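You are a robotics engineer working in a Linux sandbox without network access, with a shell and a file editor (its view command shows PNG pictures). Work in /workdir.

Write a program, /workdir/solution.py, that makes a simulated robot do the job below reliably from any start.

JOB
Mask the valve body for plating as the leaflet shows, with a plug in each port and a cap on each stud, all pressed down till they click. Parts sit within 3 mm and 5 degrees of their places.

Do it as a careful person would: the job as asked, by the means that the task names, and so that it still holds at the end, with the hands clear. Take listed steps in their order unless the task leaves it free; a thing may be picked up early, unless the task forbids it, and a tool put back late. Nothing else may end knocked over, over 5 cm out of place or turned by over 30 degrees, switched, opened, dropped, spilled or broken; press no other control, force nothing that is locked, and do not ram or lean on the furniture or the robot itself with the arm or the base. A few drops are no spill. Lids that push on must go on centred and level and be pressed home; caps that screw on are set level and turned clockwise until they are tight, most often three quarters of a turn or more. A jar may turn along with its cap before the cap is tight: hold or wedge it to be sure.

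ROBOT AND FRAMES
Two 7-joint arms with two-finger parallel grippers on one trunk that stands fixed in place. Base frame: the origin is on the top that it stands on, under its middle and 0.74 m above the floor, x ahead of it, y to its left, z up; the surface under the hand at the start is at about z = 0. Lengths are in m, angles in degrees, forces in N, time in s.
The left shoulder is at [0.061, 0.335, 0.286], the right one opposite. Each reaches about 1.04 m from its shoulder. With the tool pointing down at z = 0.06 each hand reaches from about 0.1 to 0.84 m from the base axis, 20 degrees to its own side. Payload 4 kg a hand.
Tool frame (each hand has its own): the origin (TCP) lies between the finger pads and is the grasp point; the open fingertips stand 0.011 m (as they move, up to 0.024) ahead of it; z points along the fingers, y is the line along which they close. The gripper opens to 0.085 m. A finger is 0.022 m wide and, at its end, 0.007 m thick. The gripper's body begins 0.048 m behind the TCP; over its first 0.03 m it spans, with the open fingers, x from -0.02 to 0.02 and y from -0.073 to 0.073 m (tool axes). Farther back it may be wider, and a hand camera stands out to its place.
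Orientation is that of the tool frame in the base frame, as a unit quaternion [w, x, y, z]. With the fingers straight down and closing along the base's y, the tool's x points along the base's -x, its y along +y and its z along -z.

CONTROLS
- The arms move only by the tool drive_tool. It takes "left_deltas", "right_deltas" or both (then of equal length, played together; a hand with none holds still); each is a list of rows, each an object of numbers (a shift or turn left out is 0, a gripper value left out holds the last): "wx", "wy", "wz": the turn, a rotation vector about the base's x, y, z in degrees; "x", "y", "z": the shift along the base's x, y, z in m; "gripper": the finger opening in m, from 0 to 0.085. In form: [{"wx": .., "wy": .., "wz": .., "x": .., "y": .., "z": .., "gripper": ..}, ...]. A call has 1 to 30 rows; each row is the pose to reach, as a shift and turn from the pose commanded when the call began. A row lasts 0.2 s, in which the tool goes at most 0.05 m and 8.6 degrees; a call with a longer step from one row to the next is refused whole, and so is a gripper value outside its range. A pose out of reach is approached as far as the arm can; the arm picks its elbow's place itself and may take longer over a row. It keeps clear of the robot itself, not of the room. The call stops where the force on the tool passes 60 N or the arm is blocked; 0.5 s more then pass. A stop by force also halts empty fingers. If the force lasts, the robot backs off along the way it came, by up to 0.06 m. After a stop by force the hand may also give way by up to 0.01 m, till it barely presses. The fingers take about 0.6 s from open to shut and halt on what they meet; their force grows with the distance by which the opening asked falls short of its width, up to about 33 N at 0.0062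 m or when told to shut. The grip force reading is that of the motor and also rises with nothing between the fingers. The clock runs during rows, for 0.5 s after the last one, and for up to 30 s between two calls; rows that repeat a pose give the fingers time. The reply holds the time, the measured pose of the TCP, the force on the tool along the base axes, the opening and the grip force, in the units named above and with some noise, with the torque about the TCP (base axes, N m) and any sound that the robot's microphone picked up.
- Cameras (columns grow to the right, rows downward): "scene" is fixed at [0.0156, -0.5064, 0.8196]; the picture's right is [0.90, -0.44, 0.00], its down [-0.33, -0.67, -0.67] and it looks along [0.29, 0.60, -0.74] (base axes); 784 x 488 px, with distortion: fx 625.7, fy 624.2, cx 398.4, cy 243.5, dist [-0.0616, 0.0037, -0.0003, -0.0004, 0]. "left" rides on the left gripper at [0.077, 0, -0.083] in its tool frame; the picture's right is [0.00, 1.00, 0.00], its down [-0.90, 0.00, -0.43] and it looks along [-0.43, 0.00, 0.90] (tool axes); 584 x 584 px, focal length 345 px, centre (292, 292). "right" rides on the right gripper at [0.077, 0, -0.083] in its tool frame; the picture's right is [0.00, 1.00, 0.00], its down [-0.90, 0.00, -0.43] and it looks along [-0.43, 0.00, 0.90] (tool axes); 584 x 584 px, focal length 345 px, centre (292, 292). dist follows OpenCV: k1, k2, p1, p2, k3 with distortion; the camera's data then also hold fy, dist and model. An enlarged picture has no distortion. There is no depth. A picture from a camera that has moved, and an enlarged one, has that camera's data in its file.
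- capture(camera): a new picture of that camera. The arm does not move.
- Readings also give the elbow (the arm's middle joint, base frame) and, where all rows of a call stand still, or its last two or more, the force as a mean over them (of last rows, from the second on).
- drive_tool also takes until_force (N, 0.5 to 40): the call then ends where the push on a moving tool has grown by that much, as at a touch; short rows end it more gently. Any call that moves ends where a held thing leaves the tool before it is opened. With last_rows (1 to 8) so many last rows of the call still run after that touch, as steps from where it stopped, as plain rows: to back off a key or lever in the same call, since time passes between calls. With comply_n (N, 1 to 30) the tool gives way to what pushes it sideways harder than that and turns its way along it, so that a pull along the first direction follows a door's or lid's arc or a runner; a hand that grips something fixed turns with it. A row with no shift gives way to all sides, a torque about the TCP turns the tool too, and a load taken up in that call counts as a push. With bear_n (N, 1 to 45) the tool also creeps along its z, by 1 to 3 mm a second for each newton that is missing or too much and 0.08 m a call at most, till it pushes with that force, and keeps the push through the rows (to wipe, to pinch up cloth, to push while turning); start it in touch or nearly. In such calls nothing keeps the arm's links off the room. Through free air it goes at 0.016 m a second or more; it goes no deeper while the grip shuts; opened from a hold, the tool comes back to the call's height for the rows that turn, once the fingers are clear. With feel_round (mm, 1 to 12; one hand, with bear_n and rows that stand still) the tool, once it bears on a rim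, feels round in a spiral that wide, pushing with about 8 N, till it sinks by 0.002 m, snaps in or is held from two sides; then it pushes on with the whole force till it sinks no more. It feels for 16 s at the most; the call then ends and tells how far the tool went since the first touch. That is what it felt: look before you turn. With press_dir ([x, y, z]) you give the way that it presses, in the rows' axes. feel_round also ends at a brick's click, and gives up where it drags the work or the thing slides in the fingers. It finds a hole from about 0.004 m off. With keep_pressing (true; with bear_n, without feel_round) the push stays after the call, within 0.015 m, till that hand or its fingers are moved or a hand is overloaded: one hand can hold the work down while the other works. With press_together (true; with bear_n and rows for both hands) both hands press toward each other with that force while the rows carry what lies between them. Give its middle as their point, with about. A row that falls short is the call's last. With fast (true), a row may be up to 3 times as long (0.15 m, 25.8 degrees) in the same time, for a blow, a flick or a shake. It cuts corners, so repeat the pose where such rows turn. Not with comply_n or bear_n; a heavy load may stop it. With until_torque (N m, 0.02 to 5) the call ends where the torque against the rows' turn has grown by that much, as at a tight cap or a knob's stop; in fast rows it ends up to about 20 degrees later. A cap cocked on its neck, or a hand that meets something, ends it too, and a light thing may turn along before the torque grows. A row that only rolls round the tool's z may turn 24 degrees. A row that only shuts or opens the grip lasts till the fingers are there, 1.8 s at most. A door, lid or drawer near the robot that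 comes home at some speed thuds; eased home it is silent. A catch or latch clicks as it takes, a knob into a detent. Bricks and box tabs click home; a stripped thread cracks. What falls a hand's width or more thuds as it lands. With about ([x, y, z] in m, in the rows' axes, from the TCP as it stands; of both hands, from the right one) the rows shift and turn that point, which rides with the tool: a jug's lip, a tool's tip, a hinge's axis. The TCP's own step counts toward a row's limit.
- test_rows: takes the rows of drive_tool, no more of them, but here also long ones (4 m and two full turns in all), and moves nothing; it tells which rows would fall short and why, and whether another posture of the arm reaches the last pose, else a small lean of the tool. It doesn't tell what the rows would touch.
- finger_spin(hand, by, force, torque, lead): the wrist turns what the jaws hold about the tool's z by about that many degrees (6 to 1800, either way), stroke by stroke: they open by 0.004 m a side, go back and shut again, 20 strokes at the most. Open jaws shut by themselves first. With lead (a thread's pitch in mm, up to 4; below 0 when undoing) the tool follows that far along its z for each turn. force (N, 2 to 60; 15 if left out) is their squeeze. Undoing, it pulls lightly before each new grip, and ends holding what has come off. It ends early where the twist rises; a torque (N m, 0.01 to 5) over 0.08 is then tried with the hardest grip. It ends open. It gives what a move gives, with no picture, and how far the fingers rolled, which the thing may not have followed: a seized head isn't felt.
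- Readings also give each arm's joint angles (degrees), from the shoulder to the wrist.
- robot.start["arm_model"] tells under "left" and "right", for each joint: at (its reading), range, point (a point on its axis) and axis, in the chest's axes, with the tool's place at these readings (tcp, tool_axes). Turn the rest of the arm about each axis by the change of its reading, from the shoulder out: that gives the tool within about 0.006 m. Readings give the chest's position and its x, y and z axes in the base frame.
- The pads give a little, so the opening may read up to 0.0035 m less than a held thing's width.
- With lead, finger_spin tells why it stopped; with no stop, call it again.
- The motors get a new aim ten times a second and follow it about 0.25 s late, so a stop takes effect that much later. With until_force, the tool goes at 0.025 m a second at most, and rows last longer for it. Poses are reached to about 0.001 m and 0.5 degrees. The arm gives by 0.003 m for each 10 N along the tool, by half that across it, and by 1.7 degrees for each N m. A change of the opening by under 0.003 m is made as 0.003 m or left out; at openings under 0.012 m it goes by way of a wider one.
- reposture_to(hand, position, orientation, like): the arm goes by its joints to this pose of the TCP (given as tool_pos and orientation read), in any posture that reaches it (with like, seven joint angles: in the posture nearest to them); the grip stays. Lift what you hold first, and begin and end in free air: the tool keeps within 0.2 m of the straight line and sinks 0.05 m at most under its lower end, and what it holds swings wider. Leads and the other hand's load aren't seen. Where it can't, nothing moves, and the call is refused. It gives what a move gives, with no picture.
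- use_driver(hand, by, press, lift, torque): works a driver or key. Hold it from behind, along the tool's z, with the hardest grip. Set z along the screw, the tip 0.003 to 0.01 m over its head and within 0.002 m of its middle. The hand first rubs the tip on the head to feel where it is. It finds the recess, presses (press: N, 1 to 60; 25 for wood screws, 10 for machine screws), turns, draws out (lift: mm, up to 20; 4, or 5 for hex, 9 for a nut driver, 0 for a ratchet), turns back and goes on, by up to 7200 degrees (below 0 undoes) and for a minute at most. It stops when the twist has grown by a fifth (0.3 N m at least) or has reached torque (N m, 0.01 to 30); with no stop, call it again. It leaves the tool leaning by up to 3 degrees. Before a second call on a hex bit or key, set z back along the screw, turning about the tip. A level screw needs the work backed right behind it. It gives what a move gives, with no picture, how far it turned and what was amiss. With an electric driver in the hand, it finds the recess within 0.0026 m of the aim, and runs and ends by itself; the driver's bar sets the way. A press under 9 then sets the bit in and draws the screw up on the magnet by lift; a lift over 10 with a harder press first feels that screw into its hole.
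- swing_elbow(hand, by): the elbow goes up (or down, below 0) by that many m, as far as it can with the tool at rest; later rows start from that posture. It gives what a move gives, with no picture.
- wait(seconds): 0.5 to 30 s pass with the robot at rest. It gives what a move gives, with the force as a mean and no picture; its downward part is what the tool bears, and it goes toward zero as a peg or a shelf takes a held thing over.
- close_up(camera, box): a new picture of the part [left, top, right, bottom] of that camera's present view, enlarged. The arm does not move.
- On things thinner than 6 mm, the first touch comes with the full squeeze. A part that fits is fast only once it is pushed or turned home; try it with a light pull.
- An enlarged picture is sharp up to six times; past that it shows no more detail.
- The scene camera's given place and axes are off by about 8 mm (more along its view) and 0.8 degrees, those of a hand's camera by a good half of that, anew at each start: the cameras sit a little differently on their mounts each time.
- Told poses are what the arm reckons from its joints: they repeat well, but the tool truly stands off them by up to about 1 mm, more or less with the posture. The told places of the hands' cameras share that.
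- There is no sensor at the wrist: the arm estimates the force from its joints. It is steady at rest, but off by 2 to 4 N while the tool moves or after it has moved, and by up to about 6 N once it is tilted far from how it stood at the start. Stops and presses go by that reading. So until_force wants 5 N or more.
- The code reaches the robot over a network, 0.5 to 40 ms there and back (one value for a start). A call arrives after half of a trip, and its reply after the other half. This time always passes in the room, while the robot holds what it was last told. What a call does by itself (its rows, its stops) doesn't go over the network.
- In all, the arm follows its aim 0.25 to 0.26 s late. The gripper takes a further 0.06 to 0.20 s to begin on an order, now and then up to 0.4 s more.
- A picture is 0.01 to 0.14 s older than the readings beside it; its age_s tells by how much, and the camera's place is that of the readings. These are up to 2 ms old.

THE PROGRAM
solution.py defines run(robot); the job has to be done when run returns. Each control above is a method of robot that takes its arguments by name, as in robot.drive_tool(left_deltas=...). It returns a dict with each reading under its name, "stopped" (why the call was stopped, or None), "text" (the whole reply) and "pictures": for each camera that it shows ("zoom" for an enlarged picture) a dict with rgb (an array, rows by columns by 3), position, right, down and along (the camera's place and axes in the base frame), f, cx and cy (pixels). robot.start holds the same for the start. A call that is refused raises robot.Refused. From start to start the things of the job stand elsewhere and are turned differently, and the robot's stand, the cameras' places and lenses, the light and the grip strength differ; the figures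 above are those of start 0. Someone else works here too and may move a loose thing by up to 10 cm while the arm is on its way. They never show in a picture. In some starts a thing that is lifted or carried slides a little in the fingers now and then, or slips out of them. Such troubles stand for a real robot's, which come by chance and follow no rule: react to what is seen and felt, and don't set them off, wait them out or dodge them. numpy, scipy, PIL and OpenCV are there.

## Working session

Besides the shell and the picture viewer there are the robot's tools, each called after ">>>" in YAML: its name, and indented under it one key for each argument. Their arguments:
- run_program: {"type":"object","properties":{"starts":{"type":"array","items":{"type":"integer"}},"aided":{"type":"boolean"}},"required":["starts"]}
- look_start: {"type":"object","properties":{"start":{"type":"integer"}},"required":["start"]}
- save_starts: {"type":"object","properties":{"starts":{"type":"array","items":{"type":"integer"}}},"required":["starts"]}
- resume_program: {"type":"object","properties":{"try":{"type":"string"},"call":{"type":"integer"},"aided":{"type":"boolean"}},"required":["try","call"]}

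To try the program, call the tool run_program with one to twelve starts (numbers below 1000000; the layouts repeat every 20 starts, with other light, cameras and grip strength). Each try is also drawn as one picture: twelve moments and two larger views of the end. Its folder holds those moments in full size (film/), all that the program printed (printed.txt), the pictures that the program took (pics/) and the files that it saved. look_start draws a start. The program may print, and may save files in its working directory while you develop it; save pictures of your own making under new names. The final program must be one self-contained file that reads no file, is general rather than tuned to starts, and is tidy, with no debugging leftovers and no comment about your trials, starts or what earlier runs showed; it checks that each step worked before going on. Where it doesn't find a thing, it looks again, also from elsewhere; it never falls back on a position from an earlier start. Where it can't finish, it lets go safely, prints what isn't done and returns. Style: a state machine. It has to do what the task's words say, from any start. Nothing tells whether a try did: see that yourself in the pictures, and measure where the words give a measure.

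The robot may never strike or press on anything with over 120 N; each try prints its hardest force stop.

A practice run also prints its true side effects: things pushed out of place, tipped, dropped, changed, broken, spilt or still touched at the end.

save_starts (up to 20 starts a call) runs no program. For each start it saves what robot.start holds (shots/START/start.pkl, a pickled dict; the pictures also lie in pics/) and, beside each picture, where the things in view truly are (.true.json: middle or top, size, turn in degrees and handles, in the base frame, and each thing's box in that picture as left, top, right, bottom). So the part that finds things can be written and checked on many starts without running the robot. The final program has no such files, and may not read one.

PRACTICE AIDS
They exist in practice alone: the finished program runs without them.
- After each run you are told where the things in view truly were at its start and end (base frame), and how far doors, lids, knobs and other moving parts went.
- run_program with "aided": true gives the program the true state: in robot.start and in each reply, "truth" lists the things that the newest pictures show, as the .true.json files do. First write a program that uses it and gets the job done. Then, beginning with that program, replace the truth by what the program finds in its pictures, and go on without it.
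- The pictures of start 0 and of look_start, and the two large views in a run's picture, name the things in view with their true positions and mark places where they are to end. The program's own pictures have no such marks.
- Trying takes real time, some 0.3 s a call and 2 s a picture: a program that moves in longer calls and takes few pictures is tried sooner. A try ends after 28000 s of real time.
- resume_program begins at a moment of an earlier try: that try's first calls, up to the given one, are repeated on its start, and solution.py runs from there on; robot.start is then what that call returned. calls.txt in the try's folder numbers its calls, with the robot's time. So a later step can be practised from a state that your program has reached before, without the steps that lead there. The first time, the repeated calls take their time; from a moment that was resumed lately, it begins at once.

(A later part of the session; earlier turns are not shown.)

View /tmp/m.png

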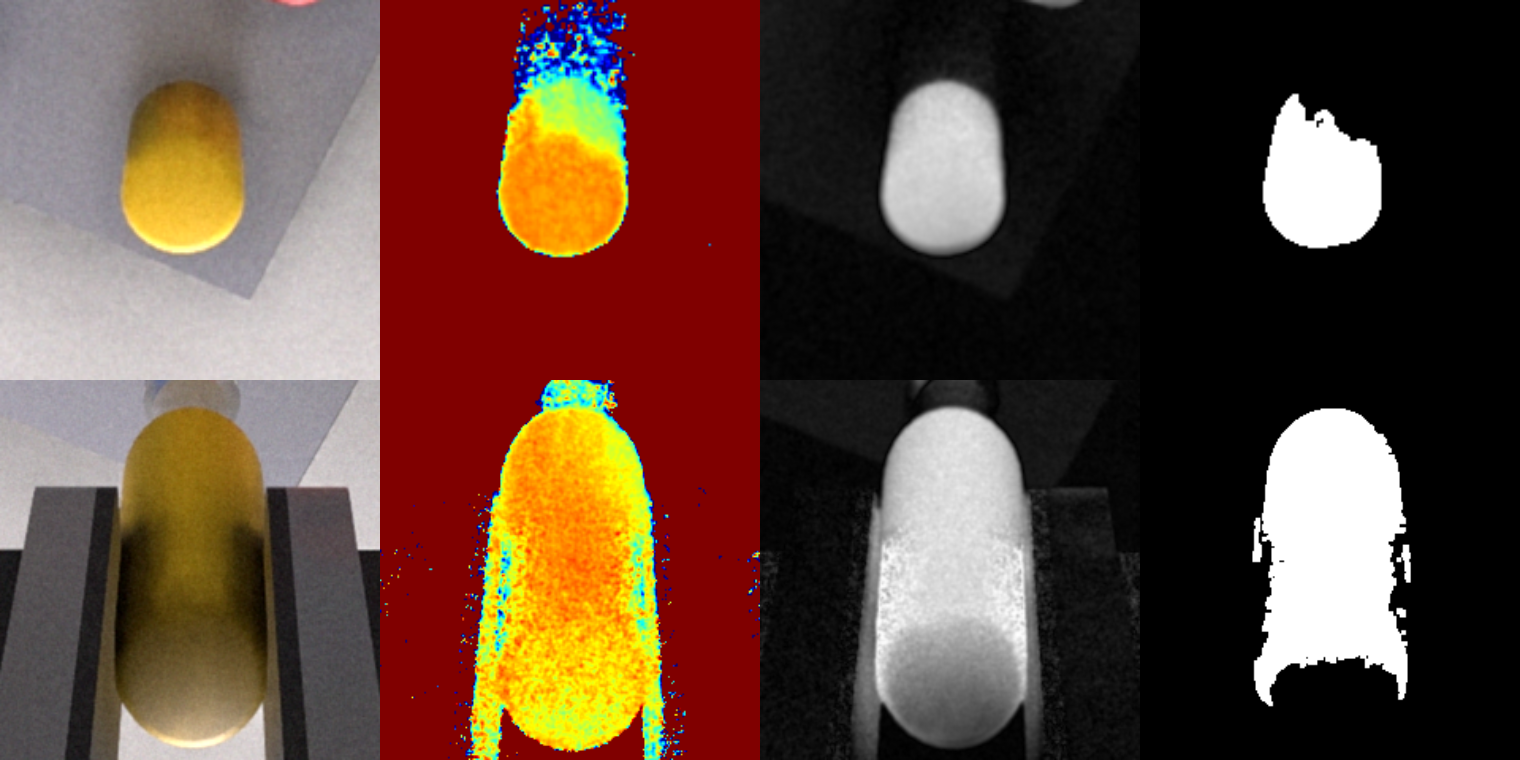

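```bash
cd /workdir && ls && wc -l dev/src/*.py && cat dev/build.sh && cat dev/src/a_base.py
```

```text
dev
pics
runs
shots
solution.py
start0
  296 dev/src/a_base.py
  389 dev/src/b_vision.py
  111 dev/src/c_room.py
  190 dev/src/d_hands.py
  156 dev/src/e_plan.py
  477 dev/src/f_job.py
 1619 total
#!/bin/bash
cd /workdir; cat dev/src/*.py > solution.py
[ "$1" = dev ] && cat dev/harness.py >> solution.py
[ -n "$2" ] && cat $2 >> solution.py
python3 -m py_compile solution.py && rm -rf __pycache__
"""Masks the valve body: large plugs, small plugs, then caps, as the leaflet lists them.

The parts lie on their sides. One hand picks a part up by its front end and offers it to the
other, which takes it from behind, along its axis, and presses it straight down till it clicks.
Both hand cameras are first calibrated on the valve body's ports. Lengths are in m, angles in
degrees, forces in N.
"""
from dataclasses import dataclass, replace
from enum import Enum, auto
from functools import lru_cache
from itertools import product

import cv2
import numpy as np
from scipy.ndimage import gaussian_filter1d, map_coordinates
from scipy.optimize import least_squares
from scipy.spatial import cKDTree
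from scipy.spatial.transform import Rotation

MM = 0.001
UP = np.array([0.0, 0.0, 1.0])
DOWN = np.diag([-1.0, 1.0, -1.0])


# ---------------------------------------------------------------- geometry

def unit(vector):
    vector = np.asarray(vector, float)
    return vector / np.linalg.norm(vector)


def turn(rotation_vector):
    return Rotation.from_rotvec(rotation_vector, degrees=True).as_matrix()


def frame(z, x):
    """Axes with this z, and x as near to the given one as may be."""
    z = unit(z)
    x = unit(np.asarray(x, float) - z * np.dot(x, z))
    return np.c_[x, np.cross(z, x), z]


def frame_round(z):
    return frame(z, np.eye(3)[np.argmin(np.abs(z))])


def heading(angle):
    return np.array([np.cos(np.radians(angle)), np.sin(np.radians(angle)), 0.0])


def bearing(vector):
    return np.degrees(np.arctan2(vector[1], vector[0]))


def angle_between(a, b):
    return np.degrees(np.arccos(np.clip(unit(a) @ unit(b), -1, 1)))


def nearest_turn(angle, to):
    return to + (angle - to + 180) % 360 - 180


def apart(a, b):
    """The distance between two points as seen from above."""
    return np.linalg.norm(a[:2] - b[:2])


def circle(count):
    angles = np.linspace(0, 2 * np.pi, count, endpoint=False)
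    return np.c_[np.cos(angles), np.sin(angles), np.zeros(count)]


def soften(errors, scale):
    """Residuals whose squares add up to a Cauchy loss, so that outliers hardly count."""
    return np.sign(errors) * np.sqrt(np.log1p((errors / scale) ** 2))


@dataclass
class Pose:
    at: np.ndarray
    axes: np.ndarray

    def outward(self, points):
        return self.at + np.asarray(points) @ self.axes.T

    def inward(self, points):
        return (np.asarray(points) - self.at) @ self.axes

    def __matmul__(self, other):
        return Pose(self.outward(other.at), self.axes @ other.axes)

    def inverse(self):
        return Pose(-self.at @ self.axes, self.axes.T)

    def shifted(self, shift):
        return Pose(self.at + shift, self.axes)

    def backed(self, distance):
        return self.shifted(-distance * self.axes[:, 2])

    def raised(self, height):
        return self.shifted(height * UP)

    def is_near(self, other, distance, angle):
        return (np.linalg.norm(self.at - other.at) < distance
                and np.trace(self.axes.T @ other.axes) > 1 + 2 * np.cos(np.radians(angle)))


def flat_pose(x, y, yaw, z=0.0):
    return Pose(np.array([x, y, z]), turn(yaw * UP))


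@dataclass
class Solid:
    """A box with three half sizes, or a cylinder along z with its radius and half length."""
    pose: Pose
    half: np.ndarray

    def distance(self, points):
        local = np.abs(self.pose.inward(points))
        if len(self.half) == 2:
            local = np.stack([np.hypot(local[..., 0], local[..., 1]), local[..., 2]], axis=-1)
        excess = local - self.half
        return np.linalg.norm(np.maximum(excess, 0), axis=-1) + np.minimum(excess.max(axis=-1), 0)

    def surface(self, spacing):
        if len(self.half) == 2:
            rings = product(np.linspace(-1, 1, int(2 * self.half[1] / spacing) + 2), circle(16))
            return self.pose.outward([self.half[1] * along * UP + self.half[0] * out for along, out in rings])
        grid = np.array(list(product(*[np.linspace(-1, 1, int(2 * half / spacing) + 2) for half in self.half])))
        return self.pose.outward(grid[np.abs(grid).max(axis=1) == 1] * self.half)

    def moved(self, by):
        return Solid(by @ self.pose, self.half)


def box(one_corner, other_corner):
    corners = np.array([one_corner, other_corner], float)
    return Solid(Pose(corners.mean(axis=0), np.eye(3)), np.ptp(corners, axis=0) / 2)


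def rod(start, end, radius):
    start, end = np.asarray(start, float), np.asarray(end, float)
    return Solid(Pose((start + end) / 2, frame_round(end - start)), np.array([radius, np.linalg.norm(end - start) / 2]))


# ---------------------------------------------------------------- the gripper

PAD_HALF_WIDTH, PAD_THICKNESS, FULL_OPENING = 11 * MM, 7.5 * MM, 85 * MM


def tip_ahead(width):
    """How far the fingertips stand ahead of the TCP at this opening."""
    return np.sqrt(0.0575 ** 2 - (width / 2 - 0.0057) ** 2) - 0.033


def finger_solids(width, side):
    """The pad, its carrier and the links of one finger, in the tool frame."""
    root = np.array([0, side * width / 2, tip_ahead(width)])
    return [box(root + np.array([-x, side * inner, -front]) * MM, root + np.array([x, side * outer, -back]) * MM)
            for x, inner, outer, front, back in [(11, 0, 7.5, 0, 37.5), (7.5, 7.5, 14, 6, 37.5),
                                                 (14, 4, 22, 34, 44), (19.5, 6, 31, 44, 64)]]


# The knuckles, the boxes on either side of the palm (one holds the camera) and the wrist.
HAND_SOLIDS = [box((-0.02, -0.07, -0.048), (0.02, 0.07, -0.1)), box((-0.06, -0.02, -0.083), (0, 0.02, -0.135)),
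               box((0, -0.025, -0.068), (0.1, 0.025, -0.12)), box((0, -0.045, -0.12), (0.08, 0.045, -0.17)),
               rod((0, 0, -0.075), (0, 0, -0.15), 0.04), rod((0, 0, -0.15), (0, 0, -0.36), 0.048)]


@lru_cache(maxsize=None)
def gripper_points(millimetres):
    """Points on the gripper at this opening, and the margin that each of them should keep."""
    groups = [(solid.surface(15 * MM), 10 * MM) for solid in HAND_SOLIDS]
    for side in (-1, 1):
        solids = finger_solids(millimetres * MM, side)
        groups += [(solid.surface(4 * MM), 1.5 * MM) for solid in solids[:2]]
        groups += [(solid.surface(7 * MM), 3 * MM) for solid in solids[2:]]
    return (np.vstack([points for points, _ in groups]),
            np.concatenate([np.full(len(points), margin) for points, margin in groups]))


def is_clear(tool, width, solids, spare=0.0):
    """Whether the gripper keeps its margins from the solids, with so much to spare."""
    points, margins = gripper_points(round(width / MM))
    points = tool.outward(points)
    return all((solid.distance(points) - margins).min() > spare for solid in solids)


# ---------------------------------------------------------------- the things of the job

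class Kind:
    """A turned part. Its z axis runs from the front end, which goes in first, to the back.

    All is given in mm from the front end. pieces: its convex stretches, as (place, radius);
    waists: where it may be pinched, the best first; rest: the height of the front end and the
    slope of the axis when it lies on its side; back_grip: where the pressing fingers end; sunk: how
    far it ends under the valve's top; stroke: how far it goes in.
    """

    def __init__(self, name, colour, pieces, waists, rest, back_grip, sunk, stroke):
        self.name, self.colour = name, colour
        self.profile = [np.array(piece) * MM for piece in pieces]
        self.pieces = [np.vstack([radius * circle(32) + along * UP for along, radius in piece])
                       for piece in self.profile]
        self.length, self.radius = np.vstack(self.profile).max(axis=0)
        self.back_width = 2 * self.profile[-1][:, 1].max()
        self.waists = [(along * MM, 2 * np.interp(along * MM, *np.vstack(self.profile).T)) for along in waists]
        self.rest_height, self.rest_slope = rest[0] * MM, rest[1]
        self.back_grip, self.sunk, self.stroke = back_grip * MM, sunk * MM, stroke * MM


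HANDLE = [(17, 5.85), (40, 5.85), (41, 5.0)]
LARGE_PLUG = Kind("large plug", "red", [[(0, 6.1), (7, 7.7), (14, 7.7)], [(14, 11.5), (17, 11.5)], HANDLE],
                  waists=(15.5, 33, 7), rest=(15.1, -13.3), back_grip=23, sunk=14, stroke=14)
SMALL_PLUG = Kind("small plug", "blue", [[(0, 3.6), (7, 5.2), (14, 5.2)], [(14, 9.0), (17, 9.0)], HANDLE],
                  waists=(15.5, 33, 7), rest=(11.2, -7.5), back_grip=23, sunk=14, stroke=14)
CAP = Kind("cap", "yellow", [[(0, 8.5), (26, 8.5), (27.4, 7.9), (28, 6.5)]],
           waists=(2, 14, 24), rest=(8.5, 0), back_grip=15, sunk=0, stroke=22)
KINDS = (LARGE_PLUG, SMALL_PLUG, CAP)

VALVE_HALF = np.array([75, 42]) * MM
VALVE_TOP, STUD_RADIUS = 42 * MM, 5 * MM
PORT_RADIUS = {LARGE_PLUG: 8 * MM, SMALL_PLUG: 5.5 * MM}
PORT_CHAMFER = 1 * MM
SITES = [(kind, np.array([x, y, 0]) * MM) for kind, x, y in [
    (LARGE_PLUG, 18, 21), (LARGE_PLUG, -18, -21), (SMALL_PLUG, -54, 21), (SMALL_PLUG, 18, -21),
    (CAP, -54, -21), (CAP, 54, 21), (CAP, 54, -21)]]


@dataclass
class Part:
    """match tells how well it fitted the pictures; squash is what a grip leaves of its width along y."""
    kind: Kind
    pose: Pose
    match: float = 0.0
    squash: float = 1.0

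    @property
    def axis(self):
        return self.pose.axes[:, 2]

    @property
    def middle(self):
        return self.pose.outward(self.kind.length / 2 * UP)

    @property
    def slope(self):
        return np.degrees(np.arcsin(np.clip(self.axis[2], -1, 1)))

    @property
    def stands(self):
        return abs(self.slope) > 75

    @property
    def pieces(self):
        return [self.pose.outward(piece * [1, self.squash, 1]) for piece in self.kind.pieces]

    @property
    def lowest(self):
        return np.vstack(self.pieces)[:, 2].min()

    @property
    def solids(self):
        return [rod(piece[0, 0] * UP, piece[-1, 0] * UP, piece[:, 1].max()).moved(self.pose)
                for piece in self.kind.profile]

    def moved(self, by):
        return replace(self, pose=by @ self.pose)

    def shifted(self, shift):
        return replace(self, pose=self.pose.shifted(shift))

    def turned_round(self):
        return replace(self, pose=Pose(self.pose.outward(self.kind.length * UP), self.pose.axes @ DOWN))

    def squashed(self, direction, squash):
        axes = frame(self.axis, np.cross(direction, self.axis))
        return replace(self, pose=Pose(self.pose.at, axes), squash=min(squash, 1.0))


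def lying_part(kind, middle, direction, floor):
    slope = np.radians(kind.rest_slope)
    axis = heading(direction) * np.cos(slope) + UP * np.sin(slope)
    front = np.r_[(middle - axis * kind.length / 2)[:2], floor + kind.rest_height]
    return Part(kind, Pose(front, frame_round(axis)))


def standing_part(kind, middle, floor):
    return Part(kind, Pose(np.r_[middle[:2], floor], np.eye(3)))


def seated_part(valve, site):
    kind, place = SITES[site]
    return Part(kind, Pose(valve.outward(place) - kind.sunk * UP, np.eye(3)))
```

```bash
cd /workdir && cat dev/src/b_vision.py
```

```text
# ---------------------------------------------------------------- pictures

CAMERA_MOUNT = Pose(np.array([0.077, 0.0, -0.083]), frame([-0.429, 0, 0.9033], [0, 1, 0]))
PICTURE_SIZE, FOCAL_LENGTH = 584, 345.2
# Hue range, least saturation, and a mix of red, green and blue that is zero on greys.
COLOURS = {"red": (-20, 14, 0.42, (1, -1.5, 0.5)), "blue": (205, 240, 0.42, (-0.5, -0.5, 1)),
           "yellow": (39, 62, 0.55, (-0.3, 1, -0.7)), "wood": (16, 39, 0.26, (1, 0, -1))}


class Camera:
    """What is known of a hand camera: its colour cast, and how it truly sits on its mount."""

    def __init__(self):
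        self.white = None
        self.offset = Pose(np.zeros(3), np.eye(3))


class View:
    """A picture with the camera's place. The camera's axes are right, down and along."""

    def __init__(self, picture, camera, tcp):
        self.camera = camera
        self.told = Pose(tcp, frame(picture["along"], picture["right"]) @ CAMERA_MOUNT.axes.T) @ CAMERA_MOUNT
        self.focal, self.centre = picture["f"], np.array([picture["cx"], picture["cy"]])
        rgb = picture["rgb"].astype(np.float32)
        if camera.white is None:
            camera.white = np.median(rgb[60:350, 60:520], axis=(0, 1))
        self.rgb = cv2.GaussianBlur(rgb / camera.white, (0, 0), 0.7)
        self.hsv = cv2.cvtColor(self.rgb, cv2.COLOR_RGB2HSV)
        self.brightness = np.log(self.rgb.mean(axis=2) + 0.08)
        self.hidden = np.pad(np.zeros((PICTURE_SIZE - 6,) * 2, np.uint8), 3, constant_values=1)

    @property
    def eye(self):
        return self.told @ self.camera.offset

    def project(self, points):
        local = self.eye.inward(points)
        return self.centre + self.focal * local[..., :2] / np.maximum(local[..., 2:], 1e-3)

    def on_level(self, pixels, height, eye=None):
        """Where the rays through these pixels meet a level plane."""
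        eye = eye or self.eye
        flat = (np.asarray(pixels, float) - self.centre) / self.focal
        rays = np.concatenate([flat, np.ones_like(flat[..., :1])], axis=-1) @ eye.axes.T
        return eye.at + rays * (height - eye.at[2]) / np.minimum(rays[..., 2:], -1e-3)

    def pixel_size(self, point):
        return self.eye.inward(point)[2] / self.focal

    def silhouette(self, pieces):
        canvas = np.zeros_like(self.hidden)
        for piece in pieces:
            corners = self.project(piece[self.eye.inward(piece)[:, 2] > 0.02]) - 0.5
            if len(corners):
                cv2.fillConvexPoly(canvas, cv2.convexHull(np.int32(corners * 16)), 1, shift=4)
        return canvas

    def hide_fingers(self, tool, width):
        """Marks where fingers cover or mirror what they hold; one that stands behind it does neither."""
        for side in (-1, 1):
            if side * tool.inward(self.eye.at)[1] > -0.03:
                solids = [Solid(tool @ solid.pose, solid.half + 1.2 * MM) for solid in finger_solids(width, side)]
                self.hidden |= self.silhouette([solid.surface(1.0) for solid in solids])

    def clear_at(self, pixels):
        pixels = np.clip(pixels, 0, PICTURE_SIZE - 1).astype(int)
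        return self.hidden[pixels[..., 1], pixels[..., 0]] == 0

    def shows(self, points):
        return self.clear_at(self.project(points))

    def mask(self, colour):
        low, high, least, _ = COLOURS[colour]
        hue, saturation, value = cv2.split(self.hsv)
        found = ((hue - low) % 360 < high - low) & (saturation > least) & (saturation * value > 0.07)
        return cv2.morphologyEx(found.astype(np.uint8), cv2.MORPH_OPEN, np.ones((3, 3), np.uint8))

    def sharpened(self, border, colour):
        """Moves a border's points to where the colour falls off fastest; shadows' soft borders drop out."""
        smooth = gaussian_filter1d(border, 2.0, axis=0, mode="wrap")
        tangent = np.roll(smooth, -1, axis=0) - np.roll(smooth, 1, axis=0)
        normal = tangent[:, ::-1] * [-1, 1] / (np.linalg.norm(tangent, axis=1)[:, None] + 1e-9)
        steps = np.linspace(-3.5, 3.5, 29)
        chroma = sample(self.rgb @ np.float32(COLOURS[colour][3]), smooth[:, None] + steps[:, None] * normal[:, None])
        points = smooth + normal * peak_place(-np.gradient(chroma, axis=1), steps)[:, None]
        return points[self.clear_at(points) & (chroma[:, -1] < 0.5 * chroma.max(axis=1))]

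    def outline(self, colour, near, reach):
        """The edge points of this colour's patches that come within reach of a point."""
        pixel, radius = self.project(near), reach / self.pixel_size(near)
        points = np.vstack([np.zeros((0, 2))] + [
            self.sharpened(border, colour) for border in borders(self.mask(colour))
            if np.linalg.norm(border - pixel, axis=1).min() < radius])
        return points[np.linalg.norm(points - pixel, axis=1) < radius]

    def gaps(self, pixels, pieces):
        """How many pixels each point lies outside the silhouette of these convex pieces."""
        gaps = []
        for piece in pieces:
            corners = self.project(piece)
            hull = corners[cv2.convexHull(corners.astype(np.float32), returnPoints=False)[:, 0]]
            normals = (np.roll(hull, -1, axis=0) - hull)[:, ::-1] * [1, -1]
            normals /= np.linalg.norm(normals, axis=1)[:, None] + 1e-12
            gaps.append((pixels @ normals.T - (hull * normals).sum(axis=1)).max(axis=1))
        return np.min(gaps, axis=0)

    def match(self, pixels, pieces, tolerance):
        """The share of the pieces' silhouette along which edge points were found."""
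        border = np.vstack([np.zeros((0, 2))] + borders(self.silhouette(pieces)))
        if not len(border) or not len(pixels):
            return 0.0
        distances, _ = cKDTree(pixels).query(border[self.clear_at(border)])
        found = np.sum(distances < 1.2 + tolerance / self.pixel_size(pieces[0][0]))
        return float(found / max(len(distances), 0.3 * len(border)))


def borders(mask):
    """The outer borders of a mask's patches, as pixel coordinates."""
    found, _ = cv2.findContours(mask, cv2.RETR_EXTERNAL, cv2.CHAIN_APPROX_NONE)
    return [border[:, 0] + 0.5 for border in found if len(border) >= 16]


def grown(mask, pixels):
    return cv2.dilate(mask, np.ones((2 * pixels + 1,) * 2, np.uint8))


def sample(image, pixels):
    return map_coordinates(image, [pixels[..., 1] - 0.5, pixels[..., 0] - 0.5], order=1, mode="nearest")


def peak_place(profiles, steps):
    """The middle of each row's highest peak."""
    highest = steps[profiles.argmax(axis=1)][:, None]
    weights = np.maximum(profiles - 0.6 * profiles.max(axis=1)[:, None], 0) + 1e-12
    weights *= np.abs(steps - highest) < 0.25 * np.ptp(steps)
    return weights @ steps / weights.sum(axis=1)


def thinned(points, count):
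    return points[::max(1, len(points) // count)]


# ---------------------------------------------------------------- finding parts

def fit_part(guess, views, bounds, reach=10 * MM):
    """Fits a part's silhouette to its colour's edges; bounds(part) gives further residuals."""
    kind = guess.kind
    edges = [view.outline(kind.colour, guess.middle, kind.length / 2 + reach) for view in views]
    if min(len(points) for points in edges) < 12:
        return replace(guess, match=0.0)
    used = [thinned(points, 110) for points in edges]
    half = Pose(kind.length / 2 * UP, np.eye(3))

    def placed(change):
        return replace(guess, pose=guess.pose @ half @ Pose(change[:3] * MM, turn([*change[3:], 0])) @ half.inverse())

    def residuals(change, scale):
        part = placed(change)
        pieces = part.pieces
        return np.concatenate([bounds(part)] + [
            soften(view.gaps(points, pieces) * view.pixel_size(part.middle), scale) * np.sqrt(60 / len(points))
            for view, points in zip(views, used)])

    change = np.zeros(5)
    for scale in (2 * MM, 0.3 * MM):
        change = least_squares(residuals, change, args=(scale,), method="lm", max_nfev=120, xtol=1e-4, ftol=1e-4).x
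    part = placed(change)
    return replace(part, match=np.mean([view.match(points, part.pieces, 0.4 * MM)
                                        for view, points in zip(views, edges)]))


def as_high_as(expected):
    """Bounds for a part that may have turned and moved on what it rests on."""
    return lambda part: [(part.middle[2] - expected.middle[2]) / (0.2 * MM), (part.slope - expected.slope) / 0.5]


def sloping_like(expected):
    """Loose bounds for a part at any height, which may also lean on something."""
    return lambda part: soften(np.array([part.slope - expected.slope]), 1.0)


def upright(part):
    """Bounds for a part that stands on one end."""
    return part.axis[:2] / 0.002


def gripped_like(expected):
    """Bounds for a part between the pads: it may slide and swing, but hardly along its y."""
    def bounds(part):
        shift = (part.middle - expected.middle) @ expected.pose.axes
        swing = np.degrees(part.axis @ expected.pose.axes)[:2]
        return np.r_[shift / np.array([0.8, 0.6, 1.2]) / MM, swing / [2.0, 0.5]]
    return bounds


def likeliest_lying(kind, views, spot):
    """The lying part near a spot whose shape from above best covers its colour in all views."""
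    corner, masks, best = spot[:2] - 30 * MM, [np.float32(view.mask(kind.colour)) for view in views], (-1.0, None)
    for floor in np.arange(0, 0.05, 0.007):
        coloured = np.mean([level_map(view, mask, floor + 9 * MM, corner - 25 * MM, (111, 111))[0]
                            for view, mask in zip(views, masks)], axis=0)
        for direction in range(0, 360, 15):
            stamp = np.zeros((55, 55), np.uint8)
            for piece in lying_part(kind, np.zeros(3), direction, 0).pieces:
                cv2.fillConvexPoly(stamp, cv2.convexHull(np.int32((piece[:, 1::-1] / MM + 27) * 16)), 1, shift=4)
            ring = grown(stamp, 2) - stamp
            scores = cv2.filter2D(coloured, -1, stamp / stamp.sum() - 0.4 * ring / ring.sum())[25:-25, 25:-25]
            cell = np.unravel_index(scores.argmax(), scores.shape)
            if scores[cell] > best[0]:
                best = scores[cell], lying_part(kind, np.r_[corner + np.array(cell) * MM, 0], direction, floor)
    return best[1]


def shows_bore(cap, view):
    """Whether a cap's back face, which has to be turned to the camera, has a dark middle."""
    rim, middle = (sample(view.brightness, view.project(cap.pose.outward(CAP.length * UP + radius * circle(24))))
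                   for radius in (7 * MM, 3 * MM))
    return np.percentile(rim - middle, 25) > 0.4


def faces_right_way(cap, views):
    """Whether a cap's ends are as supposed: the bore tells if it stands, else the closed end's fillet."""
    if cap.stands:
        return not shows_bore(cap, views[0]) if cap.slope > 0 else shows_bore(cap.turned_round(), views[0])

    def snugness(guess, view):
        fit = fit_part(guess, [view], sloping_like(guess))
        gaps = view.gaps(view.outline(CAP.colour, fit.middle, CAP.length), fit.pieces)
        return np.sum(1 / (1 + (gaps * view.pixel_size(fit.middle) / (0.2 * MM)) ** 2)) / max(len(gaps), 1)

    return sum(snugness(cap, view) - snugness(cap.turned_round(), view) for view in views) >= 0


def find_part(kind, from_above, aslant, spot):
    """The part near a spot, from two views: lying either way round, or standing on either end."""
    views = [from_above, aslant]
    lying = likeliest_lying(kind, views, spot)
    standing = standing_part(kind, lying.middle, lying.lowest)
    guesses = [lying, lying_part(kind, lying.middle, bearing(-lying.axis), lying.lowest),
               standing, standing.turned_round()]
    part = max((fit_part(guess, views, sloping_like(guess)) for guess in guesses), key=lambda fit: fit.match)
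    if part.stands:
        part = fit_part(part, views, upright)
    if kind is CAP and not faces_right_way(part, [from_above]):
        part = part.turned_round()
    part.match = np.mean([fit_part(part, [view], as_high_as(part)).match for view in views])
    return part.shifted(-part.lowest * UP) if part.lowest < 4 * MM else part


def patches(view, mask, height):
    """Each patch of a mask as a box of this height on the table, its x along its longer side."""
    found = []
    for border in borders(mask):
        middle, sides, angle = cv2.minAreaRect(np.float32(view.on_level(border, 12 * MM)[:, :2] / MM))
        pose = flat_pose(*np.array(middle) * MM, angle + 90 * (sides[0] < sides[1]), height / 2)
        found.append(Solid(pose, np.array([max(sides) * MM, min(sides) * MM, height]) / 2))
    return found


# ---------------------------------------------------------------- finding the valve body

def level_map(view, image, height, corner, shape):
    """The image as it would lie on a level plane, at a pixel a millimetre, x down the rows."""
    grid = np.moveaxis(np.indices(shape), 0, -1) * MM + corner
    points = np.dstack([grid, np.full(shape, height)])
    return sample(image, view.project(points)), view.shows(points)


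def disc_mean(image, outer, inner=-1.0):
    radii = np.linalg.norm(np.indices((41, 41)) - 20, axis=0)
    kernel = np.float32((radii <= outer) & (radii > inner))
    return cv2.filter2D(image, -1, kernel / kernel.sum())


def search_valve(view):
    """The valve body's rough pose from the pattern of its ports, open or plugged, or None."""
    corner, shape = np.array([0.0, -0.48]), (500, 960)
    brightness, shown = level_map(view, view.brightness, VALVE_TOP, corner, shape)
    saturation, _ = level_map(view, view.hsv[..., 1], VALVE_TOP, corner, shape)
    scores = {}
    for kind, bore in PORT_RADIUS.items():
        bore, flange = bore / MM, kind.radius / MM
        contrast = disc_mean(brightness, bore + 5, bore + 2) - disc_mean(brightness, bore - 1)
        is_open = np.tanh(contrast / 0.5) * (disc_mean(saturation, bore + 6, bore + 2) < 0.22)
        coloured, _ = level_map(view, np.float32(view.mask(kind.colour)), VALVE_TOP, corner, shape)
        plugged = disc_mean(coloured, flange) - disc_mean(coloured, flange + 5, flange + 1)
        scores[kind] = np.pad(np.sqrt(np.maximum(np.maximum(is_open, plugged), 0)) * shown, 60)
    best = (0.45, None)
    for yaw in range(0, 360, 2):
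        total = np.ones(shape, np.float32)
        for kind, place in SITES[:4]:
            row, column = np.rint(60 + (turn(yaw * UP) @ place)[:2] / MM).astype(int)
            total *= scores[kind][row:row + shape[0], column:column + shape[1]]
        cell = np.unravel_index(total.argmax(), shape)
        if total[cell] > best[0]:
            best = total[cell], flat_pose(*(corner + np.array(cell) * MM), yaw, VALVE_TOP)
    return best[1]


def port_edge(view, valve, site, reach):
    """The pixels at which a port's dark bore ends, looked for within reach of where it should."""
    kind, place = SITES[site]
    steps = np.linspace(-reach, reach, 41)
    middle, spokes = valve.outward(place) - PORT_CHAMFER * UP, circle(36)
    points = middle + spokes[:, None] * (PORT_RADIUS[kind] + steps[:, None])
    rise = np.gradient(sample(view.brightness, view.project(points)), steps / MM, axis=1)
    edge = middle + spokes * (PORT_RADIUS[kind] + peak_place(rise, steps))[:, None]
    return view.project(edge[(rise.max(axis=1) > 0.08) & view.shows(edge)])


def port_errors(view, valve, site, pixels, eye=None):
    kind, place = SITES[site]
    points = view.on_level(pixels, valve.at[2] - PORT_CHAMFER, eye)
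    return np.linalg.norm((points - valve.outward(place))[:, :2], axis=1) - PORT_RADIUS[kind]


def fit_valve(view, guess, filled):
    """Refines the valve body's pose on its open ports and seated plugs; also tells each one's match."""
    valve = guess

    def errors(pose, site, pixels):
        if site not in filled:
            return port_errors(view, pose, site, pixels)
        plug = seated_part(pose, site)
        pieces = [plug.pose.outward(piece) for piece in plug.kind.pieces[1:]]
        return view.gaps(pixels, pieces) * view.pixel_size(pose.at)

    def edge(site, reach):
        if site not in filled:
            return port_edge(view, valve, site, reach)
        pixels = view.outline(SITES[site][0].colour, seated_part(valve, site).middle + 6 * MM * UP, 24 * MM)
        return thinned(pixels[np.abs(errors(valve, site, pixels)) < 2 * reach], 40)

    for reach in (3.5 * MM, 2 * MM, 1.5 * MM):
        edges = [edge(site, reach) for site in range(4)]
        if sum(len(pixels) for pixels in edges) < 20:
            return guess, np.zeros(4)

        def residuals(change):
            pose = valve @ flat_pose(change[0] * MM, change[1] * MM, change[2])
            return soften(np.concatenate([errors(pose, *item) for item in enumerate(edges)]), reach / 6)

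        x, y, yaw = least_squares(residuals, np.zeros(3), method="lm", xtol=1e-4, ftol=1e-4).x
        valve = valve @ flat_pose(x * MM, y * MM, yaw)
    return valve, np.array([np.sum(np.abs(errors(valve, site, pixels)) < 0.7 * MM) / max(len(pixels), 36)
                            for site, pixels in enumerate(edges)])


def covered(view, valve, site):
    """The share of a seated part's silhouette that has the part's colour."""
    part = seated_part(valve, site)
    pieces = [np.maximum(piece, [-np.inf, -np.inf, valve.at[2]]) for piece in part.pieces]
    inside = (view.silhouette(pieces) > 0) & (view.hidden == 0)
    return view.mask(part.kind.colour)[inside].mean() if inside.any() else None


def calibrate(camera, sightings):
    """Finds the camera's offset that makes its views of the open ports agree.

    sightings holds each view with the valve body's rough pose as seen in it. Returns the valve
    body's pose and the largest typical error of a view.
    """
    views, guesses = zip(*sightings)
    start, values = guesses[-1], np.zeros(10)

    def unpack(values):
        return (Pose(values[:3] * MM, turn(values[3:6])),
                start @ flat_pose(values[6] * MM, values[7] * MM, values[8], values[9] * MM))

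    def errors(values):
        offset, valve = unpack(values)
        return [np.concatenate([port_errors(view, valve, site, pixels, view.told @ offset)
                                for site, pixels in enumerate(ports)])
                for view, ports in zip(views, edges)]

    def residuals(values, scale):
        expected = np.r_[values[:3] / 5, values[3:6] / 0.5, values[9] / 0.7]
        return np.r_[0.3 * soften(np.concatenate(errors(values)), scale), expected]

    for scales in [(4 * MM, 1 * MM), (1 * MM, 0.3 * MM), (0.3 * MM,)]:
        fits = [fit_valve(view, guess, set())[0] for view, guess in zip(views, guesses)]
        edges = [[port_edge(view, fit, site, 2 * MM) for site in range(4)] for view, fit in zip(views, fits)]
        for scale in scales:
            values = least_squares(residuals, values, args=(scale,), method="lm").x
        camera.offset, valve = unpack(values)
        guesses = [valve] * len(views)
    return valve, max(np.median(np.abs(each)) for each in errors(values))
```

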